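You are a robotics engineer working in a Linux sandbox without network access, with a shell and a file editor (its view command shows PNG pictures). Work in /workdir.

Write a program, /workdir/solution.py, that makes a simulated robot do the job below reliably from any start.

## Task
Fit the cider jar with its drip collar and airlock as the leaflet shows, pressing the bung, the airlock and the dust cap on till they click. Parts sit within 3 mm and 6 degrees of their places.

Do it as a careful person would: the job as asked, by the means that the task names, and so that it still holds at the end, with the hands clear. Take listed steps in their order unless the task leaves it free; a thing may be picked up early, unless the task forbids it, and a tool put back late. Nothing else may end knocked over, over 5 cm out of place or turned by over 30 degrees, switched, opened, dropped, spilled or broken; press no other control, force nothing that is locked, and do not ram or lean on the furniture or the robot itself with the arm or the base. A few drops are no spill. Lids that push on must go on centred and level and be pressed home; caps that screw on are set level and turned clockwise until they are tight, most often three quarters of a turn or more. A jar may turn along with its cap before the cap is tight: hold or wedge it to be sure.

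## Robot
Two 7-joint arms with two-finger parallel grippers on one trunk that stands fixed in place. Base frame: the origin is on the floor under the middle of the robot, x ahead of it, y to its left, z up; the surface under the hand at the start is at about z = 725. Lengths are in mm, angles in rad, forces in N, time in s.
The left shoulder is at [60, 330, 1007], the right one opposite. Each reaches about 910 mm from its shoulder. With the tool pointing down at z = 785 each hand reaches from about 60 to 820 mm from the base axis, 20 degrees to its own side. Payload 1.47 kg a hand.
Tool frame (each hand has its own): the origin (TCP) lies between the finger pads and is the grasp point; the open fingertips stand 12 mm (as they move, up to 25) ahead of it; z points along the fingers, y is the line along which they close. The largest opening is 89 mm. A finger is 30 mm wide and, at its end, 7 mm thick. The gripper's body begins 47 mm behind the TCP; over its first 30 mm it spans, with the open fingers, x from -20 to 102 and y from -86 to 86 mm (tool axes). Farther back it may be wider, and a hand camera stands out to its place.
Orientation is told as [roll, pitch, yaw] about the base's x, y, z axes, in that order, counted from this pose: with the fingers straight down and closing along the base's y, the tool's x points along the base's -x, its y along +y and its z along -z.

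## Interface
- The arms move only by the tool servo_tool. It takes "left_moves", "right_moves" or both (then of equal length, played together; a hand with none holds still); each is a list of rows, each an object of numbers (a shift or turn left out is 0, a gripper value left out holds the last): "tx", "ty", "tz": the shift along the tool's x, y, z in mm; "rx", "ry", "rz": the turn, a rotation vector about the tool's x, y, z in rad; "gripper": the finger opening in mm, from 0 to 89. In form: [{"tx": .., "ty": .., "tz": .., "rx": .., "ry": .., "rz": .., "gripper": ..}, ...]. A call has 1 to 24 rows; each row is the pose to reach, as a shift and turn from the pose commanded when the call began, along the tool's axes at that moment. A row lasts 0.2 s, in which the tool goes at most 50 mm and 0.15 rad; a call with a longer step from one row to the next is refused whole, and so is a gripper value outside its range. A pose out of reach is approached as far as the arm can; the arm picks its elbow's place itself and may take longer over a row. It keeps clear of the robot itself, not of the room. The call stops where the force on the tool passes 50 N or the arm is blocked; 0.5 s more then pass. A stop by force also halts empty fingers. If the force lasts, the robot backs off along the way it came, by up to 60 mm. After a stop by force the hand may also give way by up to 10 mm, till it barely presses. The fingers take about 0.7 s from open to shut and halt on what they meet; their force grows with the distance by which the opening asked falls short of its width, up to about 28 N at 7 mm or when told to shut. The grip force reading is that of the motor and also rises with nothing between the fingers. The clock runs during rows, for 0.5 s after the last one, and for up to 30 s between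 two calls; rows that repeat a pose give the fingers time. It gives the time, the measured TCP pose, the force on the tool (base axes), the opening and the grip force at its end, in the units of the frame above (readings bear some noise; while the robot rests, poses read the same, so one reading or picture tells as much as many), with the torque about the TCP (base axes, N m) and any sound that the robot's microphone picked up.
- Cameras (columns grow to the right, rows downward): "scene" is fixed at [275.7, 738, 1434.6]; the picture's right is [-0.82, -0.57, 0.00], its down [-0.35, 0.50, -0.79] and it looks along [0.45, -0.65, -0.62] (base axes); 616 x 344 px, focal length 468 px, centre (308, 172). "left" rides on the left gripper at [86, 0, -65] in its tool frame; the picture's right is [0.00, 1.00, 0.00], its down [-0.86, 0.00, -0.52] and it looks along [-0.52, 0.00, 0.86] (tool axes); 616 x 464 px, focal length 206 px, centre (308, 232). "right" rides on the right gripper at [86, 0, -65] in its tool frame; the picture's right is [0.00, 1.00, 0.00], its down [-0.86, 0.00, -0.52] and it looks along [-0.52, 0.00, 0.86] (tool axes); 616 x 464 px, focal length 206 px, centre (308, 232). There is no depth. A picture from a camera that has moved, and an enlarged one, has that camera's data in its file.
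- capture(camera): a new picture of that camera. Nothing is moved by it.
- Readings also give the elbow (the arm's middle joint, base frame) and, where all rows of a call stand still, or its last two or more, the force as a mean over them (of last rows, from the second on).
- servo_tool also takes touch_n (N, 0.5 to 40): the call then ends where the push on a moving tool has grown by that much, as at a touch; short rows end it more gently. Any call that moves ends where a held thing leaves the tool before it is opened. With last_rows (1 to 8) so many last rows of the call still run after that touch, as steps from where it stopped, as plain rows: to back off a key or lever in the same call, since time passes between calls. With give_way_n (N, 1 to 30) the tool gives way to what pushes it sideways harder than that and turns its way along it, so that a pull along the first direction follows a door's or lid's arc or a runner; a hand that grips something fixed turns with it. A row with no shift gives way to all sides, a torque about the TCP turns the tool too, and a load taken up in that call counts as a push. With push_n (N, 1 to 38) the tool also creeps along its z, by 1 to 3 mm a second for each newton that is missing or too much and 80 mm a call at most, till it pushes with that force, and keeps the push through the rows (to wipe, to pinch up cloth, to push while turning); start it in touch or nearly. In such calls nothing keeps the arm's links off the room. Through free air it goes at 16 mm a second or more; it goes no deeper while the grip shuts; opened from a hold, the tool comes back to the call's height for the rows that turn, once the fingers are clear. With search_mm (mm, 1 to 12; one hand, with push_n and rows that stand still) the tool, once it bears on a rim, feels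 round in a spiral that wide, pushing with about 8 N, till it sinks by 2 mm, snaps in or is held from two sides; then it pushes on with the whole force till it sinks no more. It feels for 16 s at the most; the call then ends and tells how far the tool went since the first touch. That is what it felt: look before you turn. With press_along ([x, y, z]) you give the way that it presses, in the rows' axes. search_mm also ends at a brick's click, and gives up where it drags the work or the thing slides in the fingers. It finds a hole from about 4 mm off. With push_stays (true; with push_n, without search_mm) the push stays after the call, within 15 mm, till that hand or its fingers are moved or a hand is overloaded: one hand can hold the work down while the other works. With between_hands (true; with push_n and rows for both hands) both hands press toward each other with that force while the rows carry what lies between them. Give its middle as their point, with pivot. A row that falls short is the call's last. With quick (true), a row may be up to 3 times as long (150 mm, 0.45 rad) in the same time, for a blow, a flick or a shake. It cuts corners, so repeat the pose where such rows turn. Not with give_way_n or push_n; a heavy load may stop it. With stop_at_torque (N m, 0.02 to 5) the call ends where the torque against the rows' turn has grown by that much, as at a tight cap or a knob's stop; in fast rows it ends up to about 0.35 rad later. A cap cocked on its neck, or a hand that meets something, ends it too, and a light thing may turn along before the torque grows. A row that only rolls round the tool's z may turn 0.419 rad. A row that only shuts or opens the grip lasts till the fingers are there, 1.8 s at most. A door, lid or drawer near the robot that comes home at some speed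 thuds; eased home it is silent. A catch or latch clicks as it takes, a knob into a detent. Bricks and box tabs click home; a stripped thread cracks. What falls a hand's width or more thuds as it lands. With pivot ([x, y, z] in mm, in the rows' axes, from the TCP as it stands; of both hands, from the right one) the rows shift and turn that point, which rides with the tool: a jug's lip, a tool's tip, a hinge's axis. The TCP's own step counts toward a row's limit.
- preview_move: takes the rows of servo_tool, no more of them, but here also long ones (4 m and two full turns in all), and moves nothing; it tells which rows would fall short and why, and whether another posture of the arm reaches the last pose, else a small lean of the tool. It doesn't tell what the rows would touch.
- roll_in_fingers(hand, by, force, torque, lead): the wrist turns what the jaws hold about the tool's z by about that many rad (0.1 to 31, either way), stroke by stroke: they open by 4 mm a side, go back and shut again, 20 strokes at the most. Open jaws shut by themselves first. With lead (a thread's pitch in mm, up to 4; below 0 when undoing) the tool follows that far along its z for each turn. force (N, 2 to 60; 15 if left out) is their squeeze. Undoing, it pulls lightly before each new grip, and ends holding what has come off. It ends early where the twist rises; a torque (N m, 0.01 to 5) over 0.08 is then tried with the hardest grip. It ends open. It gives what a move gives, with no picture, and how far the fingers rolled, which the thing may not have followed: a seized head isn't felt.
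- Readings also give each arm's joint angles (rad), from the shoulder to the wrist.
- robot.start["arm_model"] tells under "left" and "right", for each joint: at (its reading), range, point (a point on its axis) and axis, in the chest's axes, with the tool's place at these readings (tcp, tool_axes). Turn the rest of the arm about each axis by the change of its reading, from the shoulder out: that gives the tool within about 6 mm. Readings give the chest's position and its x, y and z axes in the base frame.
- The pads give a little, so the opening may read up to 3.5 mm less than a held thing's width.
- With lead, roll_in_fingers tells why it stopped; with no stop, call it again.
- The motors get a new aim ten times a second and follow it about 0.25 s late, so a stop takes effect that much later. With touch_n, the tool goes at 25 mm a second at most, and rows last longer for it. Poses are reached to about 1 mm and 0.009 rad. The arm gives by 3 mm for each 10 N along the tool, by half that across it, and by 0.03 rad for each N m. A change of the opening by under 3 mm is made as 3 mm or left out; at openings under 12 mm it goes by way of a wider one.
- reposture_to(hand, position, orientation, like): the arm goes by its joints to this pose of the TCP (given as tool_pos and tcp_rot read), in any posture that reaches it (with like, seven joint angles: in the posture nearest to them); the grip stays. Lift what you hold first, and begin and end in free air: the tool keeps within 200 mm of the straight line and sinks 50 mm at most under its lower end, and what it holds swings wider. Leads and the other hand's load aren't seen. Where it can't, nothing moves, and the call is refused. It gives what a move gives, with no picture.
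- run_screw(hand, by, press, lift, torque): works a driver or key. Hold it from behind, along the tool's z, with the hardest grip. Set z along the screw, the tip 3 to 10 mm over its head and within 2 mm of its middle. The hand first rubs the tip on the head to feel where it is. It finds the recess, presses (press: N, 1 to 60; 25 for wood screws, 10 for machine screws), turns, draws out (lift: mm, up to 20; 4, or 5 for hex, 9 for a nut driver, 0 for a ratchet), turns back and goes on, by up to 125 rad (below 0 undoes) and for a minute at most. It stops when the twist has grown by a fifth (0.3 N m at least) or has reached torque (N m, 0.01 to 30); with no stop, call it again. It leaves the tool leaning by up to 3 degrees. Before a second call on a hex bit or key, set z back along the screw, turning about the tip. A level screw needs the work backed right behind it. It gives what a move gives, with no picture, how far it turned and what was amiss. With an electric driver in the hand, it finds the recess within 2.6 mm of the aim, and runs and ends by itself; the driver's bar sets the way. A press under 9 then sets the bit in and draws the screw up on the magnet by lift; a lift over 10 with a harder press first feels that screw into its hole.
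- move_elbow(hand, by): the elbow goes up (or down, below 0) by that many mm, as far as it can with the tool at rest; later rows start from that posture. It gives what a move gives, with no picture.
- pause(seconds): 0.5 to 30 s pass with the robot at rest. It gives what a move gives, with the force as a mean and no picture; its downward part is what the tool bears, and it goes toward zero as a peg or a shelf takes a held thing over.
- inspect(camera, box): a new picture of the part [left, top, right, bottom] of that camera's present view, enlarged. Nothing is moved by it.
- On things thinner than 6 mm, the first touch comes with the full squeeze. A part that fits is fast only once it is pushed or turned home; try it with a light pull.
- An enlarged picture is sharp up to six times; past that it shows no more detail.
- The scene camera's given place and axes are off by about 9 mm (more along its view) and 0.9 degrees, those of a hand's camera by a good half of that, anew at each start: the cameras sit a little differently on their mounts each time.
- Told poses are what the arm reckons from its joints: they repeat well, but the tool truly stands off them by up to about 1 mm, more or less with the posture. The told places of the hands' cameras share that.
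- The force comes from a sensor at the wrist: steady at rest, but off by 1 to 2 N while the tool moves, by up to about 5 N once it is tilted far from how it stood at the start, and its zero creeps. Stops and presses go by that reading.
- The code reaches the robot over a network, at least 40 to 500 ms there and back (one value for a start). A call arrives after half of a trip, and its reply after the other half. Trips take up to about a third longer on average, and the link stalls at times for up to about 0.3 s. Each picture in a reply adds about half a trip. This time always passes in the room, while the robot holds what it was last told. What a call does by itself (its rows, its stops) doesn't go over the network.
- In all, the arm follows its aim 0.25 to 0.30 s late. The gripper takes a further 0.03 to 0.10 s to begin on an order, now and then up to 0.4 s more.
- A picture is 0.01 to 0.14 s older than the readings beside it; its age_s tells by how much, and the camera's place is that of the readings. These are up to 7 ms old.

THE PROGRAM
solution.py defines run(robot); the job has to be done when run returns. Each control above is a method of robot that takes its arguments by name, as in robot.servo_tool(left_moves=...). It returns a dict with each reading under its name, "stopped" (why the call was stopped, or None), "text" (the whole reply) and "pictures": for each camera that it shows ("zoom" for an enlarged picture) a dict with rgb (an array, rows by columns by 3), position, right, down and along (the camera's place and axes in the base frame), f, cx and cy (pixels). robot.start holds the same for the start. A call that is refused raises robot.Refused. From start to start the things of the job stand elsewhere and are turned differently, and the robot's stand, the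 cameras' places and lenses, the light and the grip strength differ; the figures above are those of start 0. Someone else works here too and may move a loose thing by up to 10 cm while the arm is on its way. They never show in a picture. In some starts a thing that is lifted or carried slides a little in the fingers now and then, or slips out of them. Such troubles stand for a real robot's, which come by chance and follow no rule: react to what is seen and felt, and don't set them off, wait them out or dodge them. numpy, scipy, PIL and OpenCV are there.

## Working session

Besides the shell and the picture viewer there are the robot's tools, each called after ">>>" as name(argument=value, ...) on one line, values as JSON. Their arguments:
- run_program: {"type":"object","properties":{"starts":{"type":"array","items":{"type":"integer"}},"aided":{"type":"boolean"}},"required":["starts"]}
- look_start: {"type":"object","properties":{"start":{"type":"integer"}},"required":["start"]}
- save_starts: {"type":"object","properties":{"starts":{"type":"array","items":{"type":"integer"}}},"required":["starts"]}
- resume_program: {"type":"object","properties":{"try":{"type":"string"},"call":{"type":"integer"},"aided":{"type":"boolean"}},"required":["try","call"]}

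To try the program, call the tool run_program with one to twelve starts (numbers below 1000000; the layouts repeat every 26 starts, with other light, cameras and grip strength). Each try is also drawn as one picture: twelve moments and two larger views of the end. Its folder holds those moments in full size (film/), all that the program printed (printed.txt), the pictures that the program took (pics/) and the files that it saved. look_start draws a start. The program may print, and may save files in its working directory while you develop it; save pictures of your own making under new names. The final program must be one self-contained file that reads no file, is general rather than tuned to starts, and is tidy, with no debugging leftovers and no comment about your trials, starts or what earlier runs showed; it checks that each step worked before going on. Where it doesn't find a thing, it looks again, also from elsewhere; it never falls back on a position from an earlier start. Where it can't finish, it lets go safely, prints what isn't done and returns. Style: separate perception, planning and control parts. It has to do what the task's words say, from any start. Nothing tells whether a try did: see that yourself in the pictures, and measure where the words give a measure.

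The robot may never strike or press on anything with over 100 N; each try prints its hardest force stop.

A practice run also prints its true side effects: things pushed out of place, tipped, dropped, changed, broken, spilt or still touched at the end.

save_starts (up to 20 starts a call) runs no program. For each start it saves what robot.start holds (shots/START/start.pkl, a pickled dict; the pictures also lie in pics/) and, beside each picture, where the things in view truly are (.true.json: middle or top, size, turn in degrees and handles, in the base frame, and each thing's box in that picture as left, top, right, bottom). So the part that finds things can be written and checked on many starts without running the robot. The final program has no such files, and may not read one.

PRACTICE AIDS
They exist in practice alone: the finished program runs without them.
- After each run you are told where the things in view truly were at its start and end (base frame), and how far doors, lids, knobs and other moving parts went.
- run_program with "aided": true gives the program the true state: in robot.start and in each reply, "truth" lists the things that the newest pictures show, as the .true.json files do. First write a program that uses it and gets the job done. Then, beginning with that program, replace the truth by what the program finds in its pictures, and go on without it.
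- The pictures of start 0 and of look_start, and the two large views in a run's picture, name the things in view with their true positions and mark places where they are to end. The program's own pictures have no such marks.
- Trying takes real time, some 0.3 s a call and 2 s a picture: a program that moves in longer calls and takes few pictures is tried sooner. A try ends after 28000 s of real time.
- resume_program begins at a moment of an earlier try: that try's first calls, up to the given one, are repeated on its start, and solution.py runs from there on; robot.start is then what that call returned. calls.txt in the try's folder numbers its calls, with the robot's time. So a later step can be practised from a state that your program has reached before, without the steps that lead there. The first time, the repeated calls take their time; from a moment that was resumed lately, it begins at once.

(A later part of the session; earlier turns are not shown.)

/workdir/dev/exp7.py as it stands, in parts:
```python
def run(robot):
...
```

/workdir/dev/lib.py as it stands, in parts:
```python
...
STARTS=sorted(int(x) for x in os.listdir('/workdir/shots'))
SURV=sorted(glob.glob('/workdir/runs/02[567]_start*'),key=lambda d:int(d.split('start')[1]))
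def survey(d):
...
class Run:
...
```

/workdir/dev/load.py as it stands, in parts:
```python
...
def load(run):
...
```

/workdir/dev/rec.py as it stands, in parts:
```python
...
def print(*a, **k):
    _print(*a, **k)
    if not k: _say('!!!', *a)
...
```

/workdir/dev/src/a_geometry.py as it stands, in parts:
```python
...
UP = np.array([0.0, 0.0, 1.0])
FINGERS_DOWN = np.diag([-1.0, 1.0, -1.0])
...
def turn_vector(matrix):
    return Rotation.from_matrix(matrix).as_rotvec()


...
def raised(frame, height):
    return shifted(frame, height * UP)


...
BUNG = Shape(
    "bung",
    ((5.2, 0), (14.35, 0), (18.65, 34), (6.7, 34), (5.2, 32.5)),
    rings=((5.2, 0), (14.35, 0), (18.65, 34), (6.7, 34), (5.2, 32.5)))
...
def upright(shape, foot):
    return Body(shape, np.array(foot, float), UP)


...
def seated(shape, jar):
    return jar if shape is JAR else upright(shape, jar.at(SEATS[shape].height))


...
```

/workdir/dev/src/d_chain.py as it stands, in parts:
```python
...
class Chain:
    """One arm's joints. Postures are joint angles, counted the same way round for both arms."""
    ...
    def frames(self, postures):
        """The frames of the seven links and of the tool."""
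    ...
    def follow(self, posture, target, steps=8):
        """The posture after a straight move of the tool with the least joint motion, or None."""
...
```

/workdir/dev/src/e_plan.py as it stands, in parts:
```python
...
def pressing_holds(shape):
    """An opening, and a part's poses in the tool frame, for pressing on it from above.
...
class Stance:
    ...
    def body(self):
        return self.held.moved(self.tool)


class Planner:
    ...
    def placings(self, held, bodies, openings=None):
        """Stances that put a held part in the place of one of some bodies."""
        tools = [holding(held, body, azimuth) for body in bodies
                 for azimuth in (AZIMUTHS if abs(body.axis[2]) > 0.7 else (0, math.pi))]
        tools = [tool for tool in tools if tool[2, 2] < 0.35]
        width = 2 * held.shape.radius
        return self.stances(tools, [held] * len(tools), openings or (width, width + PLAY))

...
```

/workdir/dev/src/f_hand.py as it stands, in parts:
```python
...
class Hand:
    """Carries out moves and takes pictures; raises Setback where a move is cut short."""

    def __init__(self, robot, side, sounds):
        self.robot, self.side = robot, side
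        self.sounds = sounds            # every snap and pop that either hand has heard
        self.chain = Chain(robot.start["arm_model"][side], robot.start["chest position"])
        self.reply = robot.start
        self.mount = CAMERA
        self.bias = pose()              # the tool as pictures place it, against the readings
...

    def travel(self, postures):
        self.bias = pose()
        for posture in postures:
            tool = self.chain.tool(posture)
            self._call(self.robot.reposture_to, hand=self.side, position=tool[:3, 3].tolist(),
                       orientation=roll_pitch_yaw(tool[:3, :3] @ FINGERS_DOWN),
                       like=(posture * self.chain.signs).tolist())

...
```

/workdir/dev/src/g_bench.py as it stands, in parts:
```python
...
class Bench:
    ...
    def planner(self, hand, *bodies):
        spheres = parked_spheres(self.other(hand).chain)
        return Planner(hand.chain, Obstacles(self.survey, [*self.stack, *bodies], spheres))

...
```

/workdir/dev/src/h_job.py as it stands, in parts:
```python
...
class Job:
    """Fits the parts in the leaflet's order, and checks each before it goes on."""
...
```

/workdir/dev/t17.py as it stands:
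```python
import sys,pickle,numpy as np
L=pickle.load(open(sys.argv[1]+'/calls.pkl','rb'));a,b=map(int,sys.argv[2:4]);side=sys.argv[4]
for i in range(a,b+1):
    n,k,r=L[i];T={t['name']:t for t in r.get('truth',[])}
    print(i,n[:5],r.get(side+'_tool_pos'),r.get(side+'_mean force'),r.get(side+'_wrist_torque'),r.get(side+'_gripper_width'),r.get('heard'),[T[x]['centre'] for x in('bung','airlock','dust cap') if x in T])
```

```bash
cd /workdir; tail -14 runs/038_start66/calls.txt | cut -c1-330; cat > dev/t26.py <<'E'
exec(open('/workdir/dev/lib.py').read())
rows=[]
for d in sorted(glob.glob('runs/029*')+glob.glob('runs/03[67]*')):
    L=pickle.load(open(d+'/calls.pkl','rb'));prev=L[0][2]
    ch={s:Chain(prev['arm_model'][s],prev['chest position']) for s in('left','right')}
    for i,(n,k,r) in enumerate(L):
        if n=='reposture_to':
            s=k['hand'];c=ch[s];q=np.array(r[s+'_joint angles']);l=np.array(k['like']);e=q-l;p=np.array(prev[s+'_joint angles'])
            if abs(l[1])<0.3: e[0]=e[0]+e[2];e[2]=0
            if l[5]<-0.6 and np.abs(l-p).max()>0.3:
                F=c.frames(np.array([p,l])*c.signs)
                rows.append((round(np.abs(e).max(),1),s[0],p,l,F[0,7,:3,3].round(),F[1,7,:3,3].round(),F[:,4,2,3].round(),r[s+'_gripper_width'],round(r['time_s']-prev['time_s'],1)))
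        if 'time_s' in r: prev=r
for r in sorted(rows,key=lambda r:r[0]): print(*r)
E
python3 dev/t26.py | tail -60
```

```text
101 171.1 s reposture_to
102 172.5 s reposture_to
103 173.9 s reposture_to
104 175.0 s reposture_to
105 176.3 s reposture_to
106 177.7 s reposture_to
107 179.0 s reposture_to
108 180.5 s reposture_to
109 181.8 s reposture_to
110 183.2 s reposture_to
111 184.3 s reposture_to
112 186.1 s reposture_to
113 187.4 s reposture_to
114 189.2 s reposture_to
0.0 r [ 0.56  0.88  0.04  1.46  0.32 -0.5  -0.84] [ 0.76  0.82 -0.04  1.66  0.37 -1.19 -0.2 ] [769.  68. 971.] [ 657.   89. 1080.] [972. 946.] 37.0 1.8
0.0 l [ 0.39  0.35 -0.04  1.98 -0.05 -0.15 -0.08] [ 0.41  0.31 -0.04  2.29  0.05 -0.77 -0.22] [ 712.   80. 1005.] [ 659.  106. 1024.] [1084. 1015.] 70.0 1.7
0.0 l [-0.21  0.73  0.38  1.71 -0.48 -0.02  1.07] [-0.25  0.58  0.31  2.04 -0.61 -0.63  0.62] [787. 205. 876.] [726. 195. 946.] [996. 973.] 36.7 1.6
0.0 l [-0.26  0.59  0.32  2.04 -0.61 -0.63  0.61] [-0.29  0.43  0.24  2.38 -0.7  -1.24  0.14] [727. 195. 947.] [ 615.  203. 1029.] [971. 956.] 36.7 1.6
0.0 l [ 0.25  0.14 -0.    2.27  0.08 -0.23  0.07] [ 0.21  0.13  0.02  2.56 -0.03 -0.86  0.22] [ 667.  185. 1004.] [ 611.  195. 1025.] [1084. 1016.] 69.8 1.5
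0.0 r [-0.03 -0.05  0.35  2.84 -0.13 -0.44  0.08] [ 0.28  0.33  0.06  2.79 -0.03 -0.77 -0.03] [ 486. -168.  885.] [ 487. -168.  805.] [1006.  926.] 36.8 1.3
0.0 l [ 0.23  0.23  0.02  2.17 -0.15 -0.33 -0.2 ] [ 0.22  0.31 -0.01  2.19 -0.22 -0.95  0.13] [ 692.  147. 1025.] [ 682.  140. 1120.] [1079. 1042.] 36.8 1.7
0.0 l [ 0.18  0.31  0.04  2.19 -0.21 -0.94  0.11] [ 0.23  0.65 -0.01  2.15 -0.17 -1.24  0.06] [ 682.  140. 1120.] [682. 140. 990.] [1043.  912.] 36.8 1.4
0.0 l [ 0.17  0.26 -0.04  2.29 -0.02 -0.44  0.79] [ 0.2   0.09  0.01  2.57 -0.25 -0.83  0.13] [687. 244. 976.] [ 595.  161. 1038.] [1037. 1029.] 36.9 1.8
0.0 r [ 0.33  0.01  0.13  2.13 -0.03  0.07 -0.14] [ 0.67  0.5   0.04  1.98 -0.03 -0.64 -0.21] [ 623.  -50. 1098.] [ 601.  139. 1026.] [1183. 1018.] 69.8 2.0
0.0 l [ 0.31  0.1  -0.    2.23 -0.18  0.03  0.2 ] [ 0.25  0.06  0.01  2.56 -0.33 -0.65  0.24] [638. 131. 993.] [ 580.  123. 1010.] [1115. 1040.] 51.3 2.5
0.0 l [ 0.31  0.1   0.05  2.24 -0.06  0.02  0.14] [ 0.24  0.05  0.1   2.58 -0.1  -0.67  0.11] [628. 109. 988.] [ 580.  123. 1009.] [1110. 1035.] 51.3 1.8
0.0 l [ 0.3   0.17 -0.08  2.16 -0.04 -0.1   0.15] [ 0.19  0.21  0.03  2.44 -0.04 -0.82  0.22] [ 687.  184. 1016.] [ 645.  190. 1025.] [1108. 1016.] 70.0 1.7
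0.0 r [ 0.62  0.53 -0.02  2.02 -0.09 -0.46  0.6 ] [ 0.8   0.61  0.02  2.04 -0.19 -1.08  0.08] [631.  74. 934.] [ 495.  199. 1029.] [992. 953.] 36.8 2.3
0.0 l [ 0.77  0.45 -0.15  2.06  0.34 -0.43  0.61] [ 0.99  0.38 -0.2   2.29  0.46 -1.11 -0.13] [647. -25. 959.] [ 557.  -29. 1069.] [1016.  993.] 36.8 1.6
0.0 l [ 0.63  0.13 -0.02  2.28 -0.05 -0.3   0.16] [ 0.57  0.22  0.04  2.42 -0.05 -0.8   0.22] [ 569.  -39. 1029.] [ 551.  -25. 1027.] [1089. 1019.] 70.0 1.3
0.0 r [ 0.57  0.63  0.    1.75  0.05 -0.3   0.04] [ 0.67  0.53 -0.01  2.   -0.15 -0.96  0.08] [704.  74. 963.] [ 588.  129. 1070.] [1017.  996.] 36.7 1.5
0.0 l [ 0.57  0.19  0.08  2.36  0.05 -0.32 -0.68] [ 0.49  0.    0.08  2.7   0.22 -0.88 -0.09] [547. -28. 952.] [ 529.   92. 1034.] [1043. 1024.] 36.9 1.7
0.0 r [ 0.75  0.3   0.    2.05  0.05 -0.17  0.18] [ 0.77  0.26  0.01  2.36  0.19 -0.8   0.11] [ 561.  130. 1007.] [ 528.   76. 1025.] [1086. 1016.] 69.9 1.8
0.0 l [ 0.37  0.61  0.14  1.98  0.33 -0.58  0.41] [ 0.74  0.46 -0.17  2.31  0.84 -1.25 -0.23] [708.  54. 921.] [ 610.  189. 1030.] [968. 958.] 36.7 1.6
0.0 l [ 0.72  0.59 -0.14  2.31  0.82 -1.34 -0.13] [ 0.53  0.2  -0.11  2.33  0.61 -0.63 -0.11] [607. 189. 982.] [ 653.  196. 1017.] [ 908. 1046.] 50.7 2.6
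0.0 r [ 1.01  0.91 -0.61  1.67 -0.16 -0.87  0.62] [ 0.7   0.67  0.01  1.7  -0.11 -0.81  0.07] [671. 137. 999.] [ 625.  183. 1087.] [ 956. 1011.] 70.6 1.6
0.0 l [ 0.4   0.49  0.01  2.08 -0.19 -0.46  0.75] [ 0.46  0.43  0.02  2.31 -0.33 -1.15  0.12] [675.  29. 932.] [ 562.  -26. 1031.] [995. 965.] 36.8 1.6
0.0 l [ 0.45  0.57  0.05  2.29 -0.3  -1.27  0.06] [ 0.99  0.44 -0.21  2.3   0.45 -1.15 -0.1 ] [559. -25. 984.] [ 557.  -28. 1047.] [916. 971.] 70.3 1.6
0.0 l [ 0.39  0.    0.09  2.4   0.09 -0.31 -0.07] [ 0.58  0.33  0.07  2.4   0.08 -0.92 -0.05] [ 591.   64. 1045.] [ 558.  -25. 1005.] [1100.  987.] 50.4 1.5
0.0 l [ 0.42 -0.01  0.06  2.4   0.04 -0.3  -0.02] [ 0.63  0.32  0.03  2.4   0.09 -0.91 -0.06] [ 588.   63. 1044.] [ 556.  -26. 1005.] [1102.  989.] 51.1 1.5
0.0 l [ 0.59  0.49 -0.29  2.18 -0.68 -1.26  0.41] [ 0.21  0.59  0.17  2.2  -0.68 -1.23  0.15] [ 560.  -24. 1046.] [ 560.  -24. 1007.] [977. 931.] 70.0 1.3
0.0 r [ 0.73  0.42  0.06  1.86  0.01 -0.1   0.04] [ 0.7   0.36  0.08  2.21 -0.09 -0.74  0.23] [ 573.  179. 1007.] [ 519.  144. 1024.] [1088. 1016.] 70.0 1.7
0.0 l [-0.07  0.15 -0.15  2.38 -0.38 -0.33  0.72] [-0.28 -0.12 -0.15  2.83 -0.75 -0.96  0.29] [650. 405. 962.] [ 518.  354. 1034.] [1053. 1026.] 36.7 1.7
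0.0 r [ 0.39  0.47  0.14  2.14 -0.45 -0.55 -0.16] [ 0.45  0.51  0.15  2.23 -0.65 -1.2   0.19] [591.  66. 935.] [ 471.  120. 1030.] [989. 954.] 36.8 1.7
0.0 r [ 1.03  0.53 -0.55  2.19 -0.63 -1.32  0.5 ] [ 0.45  0.57  0.14  2.22 -0.64 -1.24  0.15] [ 472.  119. 1047.] [ 471.  120. 1007.] [981. 931.] 70.0 2.4
0.0 r [ 0.43  0.63  0.17  2.22 -0.64 -1.27  0.1 ] [ 0.87  0.11 -0.03  2.43  0.01 -0.7   0.21] [469. 119. 987.] [ 459.  120. 1064.] [ 911. 1056.] 70.3 1.7
0.0 r [ 0.53  0.82  0.    1.5   0.04 -0.22 -0.15] [ 0.62  0.87  0.02  1.52  0.06 -0.82 -0.05] [758.  74. 934.] [ 710.  129. 1030.] [993. 956.] 36.7 1.5
0.0 l [ 0.14 -0.07  0.08  2.25  0.11  0.03  0.04] [ 0.29  0.39  0.05  2.17  0.13 -0.73  0.12] [ 649.  209. 1083.] [ 701.  137. 1023.] [1169. 1015.] 69.9 1.8
0.0 l [ 0.55  0.33 -0.02  2.15  0.02 -0.26  0.81] [ 0.61  0.09  0.07  2.56  0.12 -0.81 -0.06] [628.  -1. 954.] [ 517.   -3. 1034.] [1044. 1028.] 36.8 1.9
0.0 l [ 0.36 -0.26  0.04  2.53  0.01 -0.07  0.12] [ 0.6   0.11  0.02  2.59 -0.03 -0.86  0.22] [ 549.  123. 1055.] [ 510.    0. 1025.] [1141. 1016.] 70.1 1.8
0.0 r [ 0.59  0.3  -0.    2.18  0.29 -0.41 -0.05] [ 0.76  0.41 -0.05  2.21  0.36 -1.08 -0.16] [632.  -8. 990.] [ 597.   16. 1069.] [1047.  994.] 36.8 1.7
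0.0 l [ 0.23 -0.17  0.09  2.41  0.01 -0.04 -0.18] [ 0.42  0.24  0.07  2.4  -0.05 -0.81 -0.2 ] [ 595.  153. 1067.] [ 593.   32. 1024.] [1152. 1016.] 70.5 1.8
0.0 r [ 1.49  1.38 -1.39  1.48 -0.04 -0.75  1.34] [ 0.91  1.   -0.04  1.42  0.14 -0.85 -0.05] [ 592.  275. 1030.] [593. 274. 990.] [1013.  915.] 36.8 2.5
0.0 l [ 0.29  0.52  0.07  1.99 -0.12 -0.15 -1.32] [ 0.08  0.53  0.02  2.08 -0.14 -0.65 -0.62] [699.  81. 887.] [744. 232. 955.] [1006.  979.] 36.6 1.8
0.0 l [ 0.07  0.53  0.02  2.08 -0.15 -0.64 -0.62] [-0.14  0.54 -0.01  2.17 -0.16 -1.15  0.07] [744. 233. 955.] [ 712.  386. 1029.] [979. 953.] 36.6 1.7
0.0 l [-0.12  0.33  0.    1.93 -0.07  0.   -0.1 ] [-0.06  0.33 -0.08  2.26 -0.12 -0.76 -0.12] [ 753.  404. 1014.] [ 705.  388. 1025.] [1112. 1016.] 69.9 1.7
0.0 r [ 0.36 -0.04  0.25  2.56 -0.13 -0.4   0.29] [ 0.52  0.18  0.1   2.66  0.04 -1.02 -0.03] [ 500.    6. 1005.] [504. -25. 994.] [1070.  982.] 36.7 1.6
0.0 l [ 0.51 -0.26 -0.07  2.54  0.06 -0.08  0.09] [ 0.75  0.1  -0.07  2.61  0.04 -0.87  0.2 ] [ 541.  108. 1053.] [ 498.  -10. 1025.] [1138. 1016.] 69.7 1.7
0.0 l [ 0.5   0.27  0.04  2.22 -0.25 -0.28 -0.68] [ 0.42 -0.04 -0.08  2.75 -0.31 -0.89  0.13] [589. -27. 958.] [ 510.   92. 1034.] [1048. 1024.] 36.7 1.7
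0.0 r [ 0.69  0.23  0.02  2.16 -0.08 -0.22 -0.08] [ 0.7   0.21  0.02  2.44 -0.01 -0.82 -0.21] [ 550.  106. 1007.] [ 509.   68. 1025.] [1084. 1016.] 69.8 1.5
0.0 l [ 0.37  0.22 -0.04  2.31 -0.32 -0.29 -0.45] [ 0.26  0.01 -0.06  2.68 -0.25 -0.87  0.11] [624.  90. 948.] [ 565.  171. 1035.] [1046. 1025.] 36.9 1.5
0.0 r [ 0.73  0.46  0.03  1.73 -0.04  0.03 -0.07] [ 0.82  0.46 -0.05  2.05  0.06 -0.68 -0.22] [ 597.  183. 1019.] [ 569.  150. 1025.] [1109. 1016.] 69.9 1.6
0.1 r [ 1.4   1.19 -1.37  1.63 -0.22 -0.95  1.31] [ 1.04  0.93 -0.67  1.66 -0.17 -0.88  0.69] [ 630.  179. 1082.] [ 671.  136. 1000.] [1062.  960.] 69.8 1.7
0.5 l [ 0.28  0.49  0.15  1.94 -0.52 -0.49  0.17] [ 0.19  0.48  0.17  2.21 -0.7  -1.16  0.23] [ 666.  -41. 1008.] [ 560.  -24. 1046.] [1034.  972.] 70.0 1.7
0.7 r [ 0.55  0.45  0.1   1.99 -0.5  -0.51  0.18] [ 0.44  0.46  0.15  2.23 -0.67 -1.17  0.22] [ 565.  157. 1009.] [ 471.  120. 1046.] [1036.  972.] 70.0 2.6
1.3 r [ 0.56  0.39 -0.06  1.86 -0.15 -0.33  0.12] [ 0.72  0.84 -0.    1.68 -0.09 -0.95  0.05] [ 690.   45. 1093.] [ 622.  186. 1007.] [1106.  931.] 69.4 2.5
1.3 r [ 0.74  0.59  0.01  1.81  0.03 -0.57 -0.23] [ 0.7   0.84  0.    1.67 -0.1  -0.95  0.05] [ 618.  177. 1035.] [ 625.  183. 1007.] [1024.  931.] 70.6 2.6
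1.4 r [ 0.58  0.58 -0.02  1.81  0.07 -0.04  0.43] [ 0.92  0.91 -0.05  1.45  0.14 -0.79 -0.06] [673.  53. 906.] [ 593.  274. 1030.] [1026.  955.] 36.8 2.5
2.1 r [ 0.58  0.4   0.09  2.01 -0.43 -0.43  0.15] [ 0.45  0.46  0.14  2.24 -0.66 -1.17  0.22] [ 562.  156. 1017.] [ 469.  120. 1046.] [1054.  972.] 70.0 4.0
```

```bash
cd /workdir; cat > dev/replay.py <<'E'
exec(open('/workdir/dev/lib.py').read())
class Stop(BaseException): pass
class Mock:
    class Refused(Exception): pass
    def __init__(s,d,until,skip=()):
        s.R=Run(d);s.i=0;s.until=until;s.start=s.fill(0);s.skip=set(skip)
    def fill(s,i):
        r=dict(s.R.L[i][2]);P={}
        for k,p in r['pictures'].items():
            f=s.R.F.get(i) or glob.glob(f'{s.R.d}/pics/000_{k}.png')[0] if (i in s.R.F or i==0) else None
            P[k]={**p,'rgb':cv2.imread(f)[:,:,::-1].copy() if f else None}
        r['pictures']=P;return r
    def __getattr__(s,name):
        def call(**kw):
            if s.i+1 in s.skip: s.skip.remove(s.i+1);raise s.Refused('skip')
            if s.i>=s.until or s.R.L[s.i+1][0]!=name: s.last=(name,kw);raise Stop()
            s.i+=1;return s.fill(s.i)
        return call
def replay(d,until,skip=()):
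    m=Mock('/workdir/runs/'+d,until,skip);job=Job(m)
    try: job.run()
    except Stop as e:
        tb=e.__traceback__;fr={}
        while tb: fr[tb.tb_frame.f_code.co_name]=dict(tb.tb_frame.f_locals);tb=tb.tb_next
        print('stopped after',m.i,m.last[0],list(fr))
        return m,job,fr
E
cat > dev/t27.py <<'E'
exec(open('/workdir/dev/replay.py').read())
m,job,fr=replay('037_start73',126);h=fr['travel']['self'];print(m.last)
for p in [h.posture]+fr['travel']['postures']:
    F=h.chain.frames(p);print(p,F[7,:3,3],F[4,:3,3],F[7,:3,2])
m,job,fr=replay('037_start67',122);b=job.bench;body=fr['fit']['body'] or seated(BUNG,b.jar);print(b.jar.foot,body.foot)
pickle.dump((b.survey,b.jar),open('/tmp/s67.pkl','wb'))
op,holds=pressing_holds(BUNG);clear=upright(BUNG,seated(BUNG,b.jar).foot+7*UP)
for h in b.hands:
    S=b.planner(h,body).placings(holds[0],[clear],(op,));print(h.side,len(S),[(round(s.cost,1),s.posture) for s in S[:3]])
    for s in S[:3]: print(h.chain.follow(s.posture,raised(s.tool,30)))
E
OMP_NUM_THREADS=1 python3 dev/t27.py
```

```text
stopped after 126 reposture_to ['replay', 'run', 'fit', 'deliver', 'approach_jar', 'go_near', 'travel', '_call', 'call']
('reposture_to', {'hand': 'right', 'position': [527.8418197886086, -285.05254221594487, 873.8778887043395], 'orientation': [-0.551888067590413, -0.05623801735572271, 1.606149308561004], 'like': [0.06468819503110013, -0.048957529030540514, 0.08383060554092288, 2.662380649471068, 0.2989805893234002, -0.027544050431475064, 1.3997749943793574]})
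[-0.16 -0.09  0.07  2.67  0.43  0.4   2.11] [ 453.65 -355.87  827.86] [ 333.98 -353.99 1056.91] [ 0.21  0.13 -0.97]
[ 0.06 -0.05  0.08  2.66  0.3  -0.03  1.4 ] [ 527.84 -285.05  873.88] [ 334.57 -288.59 1045.4 ] [ 0.52  0.07 -0.85]
[ 0.29 -0.    0.09  2.66  0.17 -0.45  0.69] [ 554.55 -161.35  947.74] [ 319.17 -224.45 1033.78] [ 0.77  0.23 -0.59]
[ 0.52  0.04  0.1   2.66  0.04 -0.87 -0.02] [ 504.15  -23.7  1034.28] [ 288.48 -165.55 1022.07] [ 0.81  0.54 -0.25]
[ 0.53  0.18  0.1   2.65  0.05 -1.02 -0.03] [504.15 -23.7  994.28] [ 288.11 -164.99  982.08] [ 0.81  0.54 -0.25]
bung: no arm gets at the top of the jar
stopped after 122 servo_tool ['replay', 'run', 'fit', 'back_off', 'withdraw', 'move', '_servo', '_call', 'call']
[729.43 154.81 725.  ] [729.43 154.81 875.  ]
left 32 [(np.float64(1.1), array([-0.24,  0.95, -0.03,  0.69,  0.02,  1.5 ,  0.13])), (np.float64(1.1), array([-0.28,  0.95,  0.06,  0.69, -0.05,  1.5 , -0.04])), (np.float64(1.1), array([-0.26,  0.95,  0.02,  0.69, -0.02,  1.5 ,  0.73]))]
None
None
None
right 0 []
```

```bash
cd /workdir; for a in "66 140 153 right" "71 158 170 right" "68 156 165 right" "70 143 150 right" "72 189 196 left" "65 146 152 left" "73 173 179 right" "75 378 385 left" "64 189 195 left"; do set -- $a; echo "== $1"; python3 dev/t17.py runs/037_start$1 $2 $3 $4 | cut -c1-170; done
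```

```text
== 66
140 servo [470.4, 120.2, 938.5] [-0.14, -1.38, 5.67] [-0.09, 0.02, 0.06] 36.8 None [[476.0, 131.0, 892.0], [475.0, 131.0, 923.0], [515.0, -43.0, 732.0]]
141 servo [470.3, 120.0, 938.4] [0.14, -0.47, 8.22] [-0.04, 0.01, 0.05] 36.8 None [[476.0, 131.0, 892.0], [475.0, 131.0, 923.0], [515.0, -43.0, 732.0]]
142 servo [470.3, 120.0, 938.4] [0.06, -0.65, 9.79] [-0.02, 0.01, 0.05] 36.8 None [[476.0, 131.0, 892.0], [475.0, 131.0, 923.0], [515.0, -43.0, 732.0]]
143 servo [470.2, 119.9, 938.3] [-0.35, -1.28, 12.61] [-0.01, 0.02, 0.05] 36.8 None [[476.0, 131.0, 892.0], [475.0, 131.0, 923.0], [515.0, -43.0, 732.0]]
144 servo [470.3, 120.0, 938.2] [-0.57, -1.58, 13.99] [-0.02, 0.02, 0.06] 36.8 None [[476.0, 131.0, 892.0], [475.0, 131.0, 923.0], [515.0, -43.0, 732.0]]
145 servo [470.1, 119.6, 938.0] [1.17, -0.23, 14.41] [0.05, -0.07, 0.06] 36.8 None [[476.0, 131.0, 892.0], [475.0, 131.0, 922.0], [515.0, -43.0, 732.0]]
146 servo [470.1, 119.6, 938.0] [1.17, -0.28, 14.52] [0.06, -0.07, 0.06] 36.8 None [[476.0, 131.0, 892.0], [475.0, 131.0, 922.0], [515.0, -43.0, 732.0]]
147 servo [470.2, 119.5, 937.9] [0.21, -0.38, 15.83] [0.09, -0.05, 0.07] 36.8 None [[476.0, 131.0, 892.0], [475.0, 131.0, 922.0], [515.0, -43.0, 732.0]]
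148 servo [470.2, 119.5, 937.9] [0.21, -0.45, 15.84] [0.08, -0.05, 0.06] 36.8 None [[476.0, 131.0, 892.0], [475.0, 131.0, 922.0], [515.0, -43.0, 732.0]]
149 servo [470.5, 119.7, 937.3] [0.29, 0.19, 16.68] [-0.16, 0.27, 0.06] 36.8 snap [[476.0, 131.0, 892.0], [475.0, 131.0, 922.0], [515.0, -43.0, 732.0]]
150 servo [470.6, 119.8, 937.4] [0.14, -0.55, 0.44] [-0.11, 0.01, 0.01] 51.1 pop [[476.0, 131.0, 889.0], [476.0, 131.0, 918.0], [515.0, -43.0, 732.0]]
151 servo [470.1, 118.8, 981.0] [0.22, -0.58, 0.29] [-0.05, -0.02, 0.04] 51.1 snap [[476.0, 131.0, 889.0], [476.0, 131.0, 918.0], [515.0, -43.0, 732.0]]
152 inspe None None None None None [[476.0, 131.0, 889.0], [476.0, 131.0, 918.0], [515.0, -43.0, 732.0]]
153 repos [470.2, 118.8, 1020.8] None [-0.11, 0.01, 0.04] 51.1 None [[476.0, 131.0, 889.0], [476.0, 131.0, 918.0], [515.0, -43.0, 732.0]]
== 71
158 servo [591.8, 273.2, 938.8] [1.14, 0.88, 11.05] [0.05, -0.11, -0.09] 36.8 None [[601.0, 282.0, 892.0], [600.0, 282.0, 923.0], [619.0, -140.0, 732.0]]
159 servo [591.8, 273.2, 938.8] [0.36, 1.06, 12.06] [0.07, -0.08, -0.07] 36.8 None [[601.0, 282.0, 892.0], [600.0, 282.0, 923.0], [619.0, -140.0, 732.0]]
160 servo [591.6, 272.9, 938.6] [1.62, 2.62, 12.48] [0.17, -0.14, -0.08] 36.8 None [[601.0, 282.0, 892.0], [600.0, 282.0, 923.0], [619.0, -140.0, 732.0]]
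161 servo [591.6, 272.9, 938.7] [1.65, 2.63, 12.47] [0.15, -0.15, -0.07] 36.8 None [[601.0, 282.0, 892.0], [600.0, 282.0, 923.0], [619.0, -140.0, 732.0]]
162 servo [591.7, 273.0, 938.5] [0.32, 1.11, 13.54] [0.11, -0.09, -0.07] 36.8 None [[601.0, 282.0, 892.0], [600.0, 282.0, 922.0], [619.0, -140.0, 732.0]]
163 servo [591.7, 273.0, 938.5] [0.32, 1.12, 13.54] [0.12, -0.11, -0.08] 36.8 None [[601.0, 282.0, 892.0], [600.0, 282.0, 922.0], [619.0, -140.0, 732.0]]
164 servo [591.8, 272.8, 938.6] [1.38, 2.36, 14.19] [0.16, -0.15, -0.08] 36.8 None [[601.0, 282.0, 892.0], [600.0, 282.0, 922.0], [619.0, -140.0, 732.0]]
165 servo [591.8, 272.8, 938.6] [1.37, 2.36, 14.2] [0.17, -0.16, -0.08] 36.8 None [[601.0, 282.0, 892.0], [600.0, 282.0, 922.0], [619.0, -140.0, 732.0]]
166 servo [591.7, 272.8, 938.5] [1.56, 2.59, 14.99] [0.17, -0.16, -0.07] 36.8 None [[601.0, 282.0, 892.0], [600.0, 282.0, 922.0], [619.0, -140.0, 732.0]]
167 servo [592.0, 273.0, 938.0] [1.1, 1.97, 15.88] [-0.2, 0.12, -0.09] 36.8 snap [[601.0, 282.0, 892.0], [600.0, 282.0, 922.0], [619.0, -140.0, 732.0]]
168 servo [592.1, 273.1, 937.6] [1.26, 1.82, -0.37] [0.05, -0.05, -0.05] 51.2 pop [[601.0, 283.0, 888.0], [600.0, 282.0, 918.0], [619.0, -140.0, 732.0]]
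169 servo [591.4, 273.0, 976.4] [0.93, 1.65, -0.42] [0.06, -0.05, -0.06] 51.2 None [[601.0, 282.0, 888.0], [600.0, 282.0, 918.0], [619.0, -140.0, 732.0]]
170 inspe None None None None None [[601.0, 282.0, 888.0], [600.0, 282.0, 918.0], [619.0, -140.0, 732.0]]
== 68
156 servo [708.8, 129.3, 937.9] [3.66, -2.24, 13.42] [0.02, -0.08, 0.61] 36.7 None [[720.0, 137.0, 892.0], [719.0, 136.0, 923.0], [604.0, -244.0, 732.0]]
157 servo [708.9, 129.5, 937.7] [2.01, -3.97, 14.6] [-0.05, -0.02, 0.62] 36.7 None [[720.0, 137.0, 892.0], [719.0, 137.0, 922.0], [604.0, -244.0, 732.0]]
158 servo [708.6, 129.3, 937.5] [3.56, -2.39, 15.11] [0.05, -0.12, 0.65] 36.7 None [[720.0, 137.0, 892.0], [719.0, 136.0, 922.0], [604.0, -244.0, 732.0]]
159 servo [708.6, 129.3, 937.5] [3.56, -2.39, 15.11] [0.04, -0.11, 0.63] 36.7 None [[720.0, 137.0, 892.0], [719.0, 136.0, 922.0], [604.0, -244.0, 732.0]]
160 servo [708.7, 129.4, 937.4] [1.35, -4.36, 16.42] [-0.03, -0.04, 0.6] 36.7 None [[720.0, 137.0, 892.0], [719.0, 136.0, 922.0], [604.0, -244.0, 732.0]]
161 servo [708.5, 129.3, 937.4] [3.55, -2.34, 16.06] [0.06, -0.14, 0.61] 36.7 None [[720.0, 137.0, 892.0], [719.0, 136.0, 922.0], [604.0, -244.0, 732.0]]
162 servo [708.7, 129.7, 937.0] [4.68, -1.47, 16.87] [-0.25, 0.21, 0.6] 36.7 snap [[720.0, 137.0, 892.0], [719.0, 137.0, 922.0], [604.0, -244.0, 732.0]]
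163 servo [709.2, 130.1, 936.9] [3.0, -2.97, 0.04] [-0.05, 0.02, 0.61] 51.3 None [[720.0, 137.0, 891.0], [720.0, 137.0, 920.0], [604.0, -244.0, 732.0]]
164 servo [707.6, 128.7, 973.9] [3.05, -2.79, 0.02] [-0.01, -0.01, 0.59] 51.3 None [[720.0, 137.0, 891.0], [720.0, 137.0, 920.0], [604.0, -244.0, 732.0]]
165 inspe None None None None None [[720.0, 137.0, 891.0], [720.0, 137.0, 920.0], [604.0, -244.0, 732.0]]
== 70
143 servo [595.3, 15.3, 937.2] [-0.76, -0.65, 10.51] [0.03, -0.13, 0.0] 36.8 None [[608.0, 20.0, 892.0], [608.0, 20.0, 923.0], [623.0, -367.0, 732.0]]
144 servo [595.3, 15.3, 937.1] [-1.06, -0.84, 11.95] [0.04, -0.14, -0.02] 36.8 None [[608.0, 20.0, 892.0], [608.0, 20.0, 923.0], [623.0, -367.0, 732.0]]
145 servo [595.2, 14.9, 936.6] [0.57, 0.24, 13.63] [0.12, -0.28, -0.03] 36.8 None [[608.0, 20.0, 892.0], [608.0, 20.0, 922.0], [623.0, -367.0, 732.0]]
146 servo [595.2, 14.9, 936.6] [0.81, 0.29, 13.89] [0.11, -0.26, -0.03] 36.8 None [[608.0, 20.0, 892.0], [608.0, 20.0, 922.0], [623.0, -367.0, 732.0]]
147 servo [595.9, 15.2, 936.2] [-0.19, -0.27, 15.1] [-0.02, -0.08, -0.03] 36.8 snap [[608.0, 20.0, 892.0], [608.0, 20.0, 922.0], [623.0, -367.0, 732.0]]
148 servo [596.2, 15.4, 936.0] [-0.02, 0.04, -0.06] [0.05, -0.1, -0.02] 51.2 None [[608.0, 20.0, 892.0], [608.0, 20.0, 922.0], [623.0, -367.0, 732.0]]
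149 servo [594.3, 14.5, 980.0] [-0.05, -0.09, -0.3] [0.04, -0.05, 0.01] 51.2 None [[608.0, 20.0, 892.0], [608.0, 20.0, 922.0], [623.0, -367.0, 732.0]]
150 inspe None None None None None [[608.0, 20.0, 892.0], [608.0, 20.0, 922.0], [623.0, -367.0, 732.0]]
== 72
189 servo [710.4, 385.4, 936.8] [-1.53, -1.28, 15.79] [0.0, -0.05, 0.25] 36.6 None [[723.0, 385.0, 892.0], [723.0, 385.0, 922.0], [592.0, -237.0, 732.0]]
190 servo [710.3, 385.3, 936.7] [0.18, -1.03, 15.33] [0.02, -0.13, 0.25] 36.6 None [[723.0, 385.0, 892.0], [723.0, 385.0, 922.0], [592.0, -237.0, 732.0]]
191 servo [710.1, 385.4, 936.6] [0.45, -1.65, 16.29] [-0.02, -0.16, 0.24] 36.6 None [[723.0, 385.0, 892.0], [723.0, 385.0, 922.0], [592.0, -237.0, 732.0]]
192 servo [710.1, 385.5, 936.6] [0.44, -1.64, 16.32] [-0.01, -0.15, 0.21] 36.6 None [[723.0, 385.0, 892.0], [722.0, 385.0, 922.0], [592.0, -237.0, 732.0]]
193 servo [711.0, 385.1, 936.1] [1.43, -0.72, 17.05] [0.02, -0.2, 0.23] 36.6 snap [[723.0, 385.0, 892.0], [723.0, 385.0, 922.0], [592.0, -237.0, 732.0]]
194 servo [711.4, 385.1, 936.0] [-0.24, -1.38, 0.5] [0.0, 0.08, 0.23] 50.3 None [[723.0, 385.0, 892.0], [723.0, 385.0, 922.0], [592.0, -237.0, 732.0]]
195 servo [709.6, 384.9, 977.8] [-0.29, -1.36, 0.01] [0.0, 0.04, 0.23] 50.3 None [[723.0, 385.0, 892.0], [723.0, 385.0, 922.0], [592.0, -237.0, 732.0]]
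196 inspe None None None None None [[723.0, 385.0, 892.0], [723.0, 385.0, 922.0], [592.0, -237.0, 732.0]]
== 65
146 servo [517.2, 355.9, 943.0] [-0.75, 0.5, 13.6] [-0.03, -0.08, -0.03] 36.7 None [[529.0, 353.0, 892.0], [529.0, 353.0, 923.0], [524.0, -317.0, 732.0]]
147 servo [517.2, 355.9, 942.9] [-1.03, 0.51, 15.32] [-0.04, -0.09, -0.01] 36.7 None [[529.0, 353.0, 892.0], [529.0, 353.0, 923.0], [524.0, -317.0, 732.0]]
148 servo [516.8, 356.0, 942.9] [1.17, -0.08, 14.51] [-0.07, -0.2, -0.01] 36.7 None [[529.0, 353.0, 892.0], [529.0, 353.0, 923.0], [524.0, -317.0, 732.0]]
149 servo [517.5, 355.4, 942.2] [-0.19, -0.2, 16.33] [0.13, -0.04, -0.01] 36.7 snap [[529.0, 353.0, 892.0], [529.0, 353.0, 922.0], [524.0, -317.0, 732.0]]
150 servo [517.5, 355.3, 942.1] [0.13, 0.54, 0.1] [-0.04, -0.01, -0.07] 51.1 None [[529.0, 353.0, 892.0], [529.0, 353.0, 922.0], [524.0, -317.0, 732.0]]
151 servo [516.1, 355.9, 989.0] [0.11, 0.24, -0.07] [-0.02, -0.02, -0.03] 51.1 None [[529.0, 353.0, 892.0], [529.0, 353.0, 922.0], [524.0, -317.0, 732.0]]
152 inspe None None None None None [[529.0, 353.0, 892.0], [529.0, 353.0, 922.0], [524.0, -317.0, 732.0]]
== 73
173 servo [503.0, -25.1, 943.2] [0.74, 0.98, 12.61] [0.1, -0.16, 0.04] 36.7 None [[514.0, -17.0, 892.0], [514.0, -17.0, 923.0], [581.0, -170.0, 732.0]]
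174 servo [502.7, -25.0, 943.1] [1.39, 0.37, 14.0] [0.08, -0.25, 0.0] 36.7 None [[514.0, -17.0, 892.0], [514.0, -17.0, 923.0], [581.0, -170.0, 732.0]]
175 servo [502.6, -25.0, 943.1] [1.33, 0.38, 14.0] [0.08, -0.26, 0.02] 36.7 None [[514.0, -17.0, 892.0], [514.0, -17.0, 923.0], [581.0, -170.0, 732.0]]
176 servo [503.1, -25.2, 942.3] [1.08, 1.23, 14.91] [-0.07, 0.04, -0.02] 36.7 snap [[514.0, -17.0, 892.0], [514.0, -17.0, 922.0], [581.0, -170.0, 732.0]]
177 servo [503.1, -25.2, 942.1] [1.0, 0.99, -0.83] [0.05, -0.13, 0.01] 50.4 None [[514.0, -17.0, 892.0], [514.0, -17.0, 922.0], [581.0, -170.0, 732.0]]
178 servo [502.0, -26.0, 987.7] [1.08, 0.86, -0.77] [0.0, -0.05, 0.02] 50.4 None [[514.0, -17.0, 892.0], [514.0, -17.0, 922.0], [581.0, -170.0, 732.0]]
179 inspe None None None None None [[514.0, -17.0, 892.0], [514.0, -17.0, 922.0], [581.0, -170.0, 732.0]]
== 75
378 servo [563.1, 167.8, 943.9] [-1.81, 0.5, 14.04] [-0.01, -0.09, 0.01] 36.9 None [[579.0, 165.0, 892.0], [579.0, 165.0, 922.0], [790.0, -92.0, 732.0]]
379 servo [563.1, 167.8, 943.9] [-1.83, 0.53, 14.29] [0.0, -0.1, 0.03] 36.9 None [[579.0, 165.0, 892.0], [579.0, 165.0, 922.0], [790.0, -92.0, 732.0]]
380 servo [563.0, 167.9, 943.7] [-2.19, 0.66, 15.7] [-0.01, -0.11, 0.03] 36.9 None [[579.0, 165.0, 892.0], [579.0, 165.0, 922.0], [790.0, -92.0, 732.0]]
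381 servo [562.9, 168.1, 943.6] [-1.03, -0.47, 15.27] [-0.07, -0.16, 0.02] 36.9 None [[579.0, 165.0, 892.0], [579.0, 165.0, 922.0], [790.0, -92.0, 732.0]]
382 servo [563.0, 168.0, 942.8] [0.46, 0.22, 15.93] [-0.04, 0.06, 0.02] 36.9 snap [[579.0, 165.0, 892.0], [579.0, 165.0, 922.0], [790.0, -92.0, 732.0]]
383 servo [563.8, 167.9, 942.8] [-0.72, -0.06, 0.07] [0.0, -0.02, 0.0] 50.7 None [[579.0, 165.0, 892.0], [579.0, 165.0, 922.0], [790.0, -92.0, 732.0]]
384 servo [561.2, 168.7, 987.7] [-0.71, -0.14, -0.01] [0.02, 0.0, 0.0] 50.7 None [[579.0, 165.0, 892.0], [579.0, 165.0, 922.0], [790.0, -92.0, 732.0]]
385 inspe None None None None None [[579.0, 165.0, 892.0], [579.0, 165.0, 922.0], [790.0, -92.0, 732.0]]
== 64
189 servo [526.3, 139.1, 950.9] [1.65, -2.7, 11.97] [0.12, -0.12, 0.23] 36.7 None [[534.0, 156.0, 892.0], [533.0, 156.0, 923.0], [622.0, -148.0, 732.0]]
190 servo [526.3, 139.0, 950.8] [0.96, -2.92, 15.41] [0.18, -0.12, 0.24] 36.7 None [[534.0, 156.0, 892.0], [533.0, 156.0, 923.0], [622.0, -148.0, 732.0]]
191 servo [526.3, 139.1, 950.8] [0.94, -2.86, 15.91] [0.16, -0.13, 0.24] 36.7 None [[534.0, 156.0, 892.0], [533.0, 156.0, 923.0], [622.0, -148.0, 732.0]]
192 servo [526.5, 138.8, 950.1] [1.62, -3.33, 16.03] [0.17, -0.04, 0.23] 36.7 snap [[534.0, 156.0, 892.0], [534.0, 156.0, 922.0], [622.0, -148.0, 732.0]]
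193 servo [526.5, 138.8, 950.1] [1.38, -2.39, 0.23] [-0.09, -0.04, 0.31] 50.7 None [[534.0, 156.0, 892.0], [534.0, 156.0, 922.0], [622.0, -148.0, 732.0]]
194 servo [525.8, 138.6, 997.4] [0.71, -2.26, -0.04] [-0.02, -0.05, 0.21] 50.7 None [[534.0, 156.0, 892.0], [534.0, 156.0, 922.0], [622.0, -148.0, 732.0]]
195 inspe None None None None None [[534.0, 156.0, 892.0], [534.0, 156.0, 922.0], [622.0, -148.0, 732.0]]
```

```bash
cd /workdir; cat > dev/t28.py <<'E'
exec(open('/workdir/dev/lib.py').read())
def ax(r,s): return Rotation.from_euler('xyz',r[s+'_tcp_rot']).as_matrix()@FINGERS_DOWN
for d in sorted(sum((glob.glob('runs/'+p) for p in sys.argv[1:]),[])):
    L=pickle.load(open(d+'/calls.pkl','rb'));tr=open(d+'/trace.txt').read().split('\n');name=None
    for j,l in enumerate(tr):
        m=re.match(r' *(\d+) +fit_in_hand (\w+).*?\] \[(.*?)\]',l)
        if m: name=m.group(2);seen=np.array(m.group(3).split(),float);iseen=int(m.group(1))
        m=re.match(r' *(\d+) lower (\w+)',l)
        if not m or name!='airlock': continue
        i0,s=int(m.group(1)),m.group(2);i=i0+1
        while L[i][0]=='servo_tool' and 'snap' not in (L[i][2].get('heard') or ''): i+=1
        if L[i][0]!='servo_tool': print(d,'no snap');continue
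        A0=ax(L[i0+1][2],s);t0=np.array(L[i0+1][2][s+'_wrist_torque']);f0=np.array(L[i0+1][2][s+'_mean force'])
        out=[]
        for k in (i-1,i):
            r=L[k][2];A=ax(r,s);w=turn_vector(A@A0.T);p=np.array(r[s+'_tool_pos']);T={t['name']:t for t in r['truth']}
            c=np.array(T['bung']['centre']);F=np.array(r[s+'_mean force'])-f0;tq=np.array(r[s+'_wrist_torque'])-t0+np.cross((p-c)/1000,F)
            out.append('rot %s tq@bung %s F %s'%((w@A0*1000).round(),(tq@A0),(F@A0).round(1)))
        print(d[5:],s[0],'pitch %.2f'%math.acos(-A0[2,2]),*out,L[i+1][2].get('heard'),[t['centre'][2] for t in L[i+2][2]['truth'] if t['name']=='bung'])
E
python3 dev/t28.py '037*' '029*'
```

```text
029_start0 r pitch 1.82 rot [-1. 29.  2.] tq@bung [-0.01 -0.    0.01] F [15.4  0.   2.9] rot [-2. 28.  0.] tq@bung [ 0.01 -0.19 -0.07] F [16.  -0.4  3.9] None [891.0]
029_start1 l pitch 1.07 rot [ 3. -9. -9.] tq@bung [-0.02  0.08  0.04] F [-12.7   0.9  -7. ] rot [  0. -12.  -8.] tq@bung [-0.06  0.08  0.14] F [-14.6   1.   -7.8] None [892.0]
029_start10 l pitch 1.56 rot [-3. 20.  4.] tq@bung [ 0.02 -0.02 -0.01] F [15.3  0.3 -1.6] rot [-5. 19.  0.] tq@bung [ 0.01 -0.17 -0.17] F [17.7  0.3 -1.4] None [892.0]
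029_start2 l pitch 1.58 rot [ 0. 23.  2.] tq@bung [ 0.03 -0.02  0.  ] F [16.1  0.3 -1.9] rot [-2. 19.  1.] tq@bung [ 0.01 -0.12 -0.06] F [16.9 -0.1 -0.4] None [891.0]
029_start3 l pitch 1.31 rot [ 0. 21.  2.] tq@bung [-0.06 -0.08 -0.02] F [14.  -0.1 -6.2] rot [ 0. 19.  1.] tq@bung [-0.07 -0.29 -0.05] F [14.9 -0.2 -6.6] None [892.0]
029_start5 l pitch 1.05 rot [-4. 28. -7.] tq@bung [-0.03 -0.05 -0.02] F [13.8 -0.  -8.9] rot [-3. 31. -7.] tq@bung [ 0.01  0.04 -0.01] F [ 14.8   0.2 -10.3] None [892.0]
029_start6 r pitch 1.57 rot [ 0. 27. -5.] tq@bung [ 0.01 -0.03  0.02] F [16.2 -0.3 -2. ] rot [ 2. 24. -4.] tq@bung [ 0.07 -0.41  0.13] F [17.2 -0.  -1.2] pop [890.0]
029_start7 l pitch 1.57 rot [ 1. 22. -2.] tq@bung [-0.02 -0.1  -0.01] F [16.5 -0.  -2. ] rot [ 4. 20. -0.] tq@bung [ 0.03 -0.05 -0.01] F [18.6 -0.9 -1.7] pop [893.0]
029_start8 r pitch 1.56 rot [-0. 24. -1.] tq@bung [-0.03 -0.08  0.  ] F [16.4 -0.1 -3.3] rot [-0. 22. -0.] tq@bung [-0.08 -0.36  0.03] F [16.7 -0.  -0.9] pop [891.0]
029_start9 l pitch 1.33 rot [ 4. 21. -0.] tq@bung [ 0.03 -0.04  0.01] F [14.8 -0.7 -6. ] rot [ 3. 21. -1.] tq@bung [ 0.01 -0.28  0.02] F [16.5 -0.2 -4.2] None [892.0]
037_start64 l pitch 1.82 rot [  4.  12. -10.] tq@bung [ 0.02 -0.    0.02] F [15.7  0.2  3.4] rot [ 2. 10. -8.] tq@bung [-0.01 -0.02  0.15] F [15.8  1.   3.3] None [892.0]
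037_start65 l pitch 1.31 rot [ 0. 23.  4.] tq@bung [ 0.05 -0.06  0.01] F [14.7  0.5 -2.6] rot [ 1. 13.  8.] tq@bung [ 0.1  -0.2   0.18] F [16.1  0.9 -4.3] None [892.0]
037_start66 r pitch 1.57 rot [ 1. 25. -8.] tq@bung [ 0.03 -0.02  0.04] F [15.5  0.1  0. ] rot [-3. 18. -4.] tq@bung [ 0.03 -0.4   0.23] F [16.4 -0.1  0.7] pop [889.0]
037_start68 r pitch 1.56 rot [ 1. 39. -2.] tq@bung [-0.02 -0.08 -0.03] F [16.1 -0.3  0.7] rot [-0. 31. -3.] tq@bung [-0.04 -0.61 -0.1 ] F [16.9 -0.4  2.1] None [891.0]
037_start69 l pitch 1.31 rot [ 1. 22. -0.] tq@bung [ 0.02 -0.    0.01] F [14.3  0.  -4.2] rot [ 0. 17.  0.] tq@bung [ 0.03 -0.44  0.02] F [15.6 -0.1 -3. ] None [892.0]
037_start70 r pitch 1.58 rot [-1. 20.  5.] tq@bung [-0.04 -0.05 -0.  ] F [14.5 -0.   1.1] rot [-2. 11.  2.] tq@bung [-0.04 -0.22 -0.05] F [15.7  0.1 -0. ] None [892.0]
037_start71 r pitch 1.57 rot [-0. 38.  2.] tq@bung [-0.01 -0.13 -0.01] F [16.  -0.3  1. ] rot [ 1. 30.  1.] tq@bung [-0.03 -0.56 -0.07] F [16.9 -0.2  0.2] pop [888.0]
037_start72 l pitch 1.57 rot [-3. 29.  1.] tq@bung [-0.02 -0.02  0.  ] F [16.3  0.4  0.8] rot [ 1. 22.  2.] tq@bung [-0.01 -0.01 -0.01] F [17.  -0.5  1.8] None [892.0]
037_start73 r pitch 1.31 rot [-0. 24. -1.] tq@bung [-0.02  0.01 -0.02] F [14.3  0.4 -3.9] rot [-1. 21.  0.] tq@bung [-0.07 -0.34 -0.02] F [15.2 -0.4 -3.9] None [892.0]
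037_start74 l pitch 1.30 rot [-1. 19.  3.] tq@bung [-0.   -0.04  0.02] F [14.   0.1 -5.3] rot [ 0. 17.  1.] tq@bung [-0.03 -0.23 -0.11] F [14.8 -0.3 -4.9] None [892.0]
037_start75 l pitch 1.32 rot [ 0. 23.  1.] tq@bung [-0.03 -0.09 -0.05] F [15.   0.3 -3.8] rot [ 0. 21.  1.] tq@bung [-0.07 -0.37 -0.16] F [16.  -0.9 -2.9] None [892.0]
```

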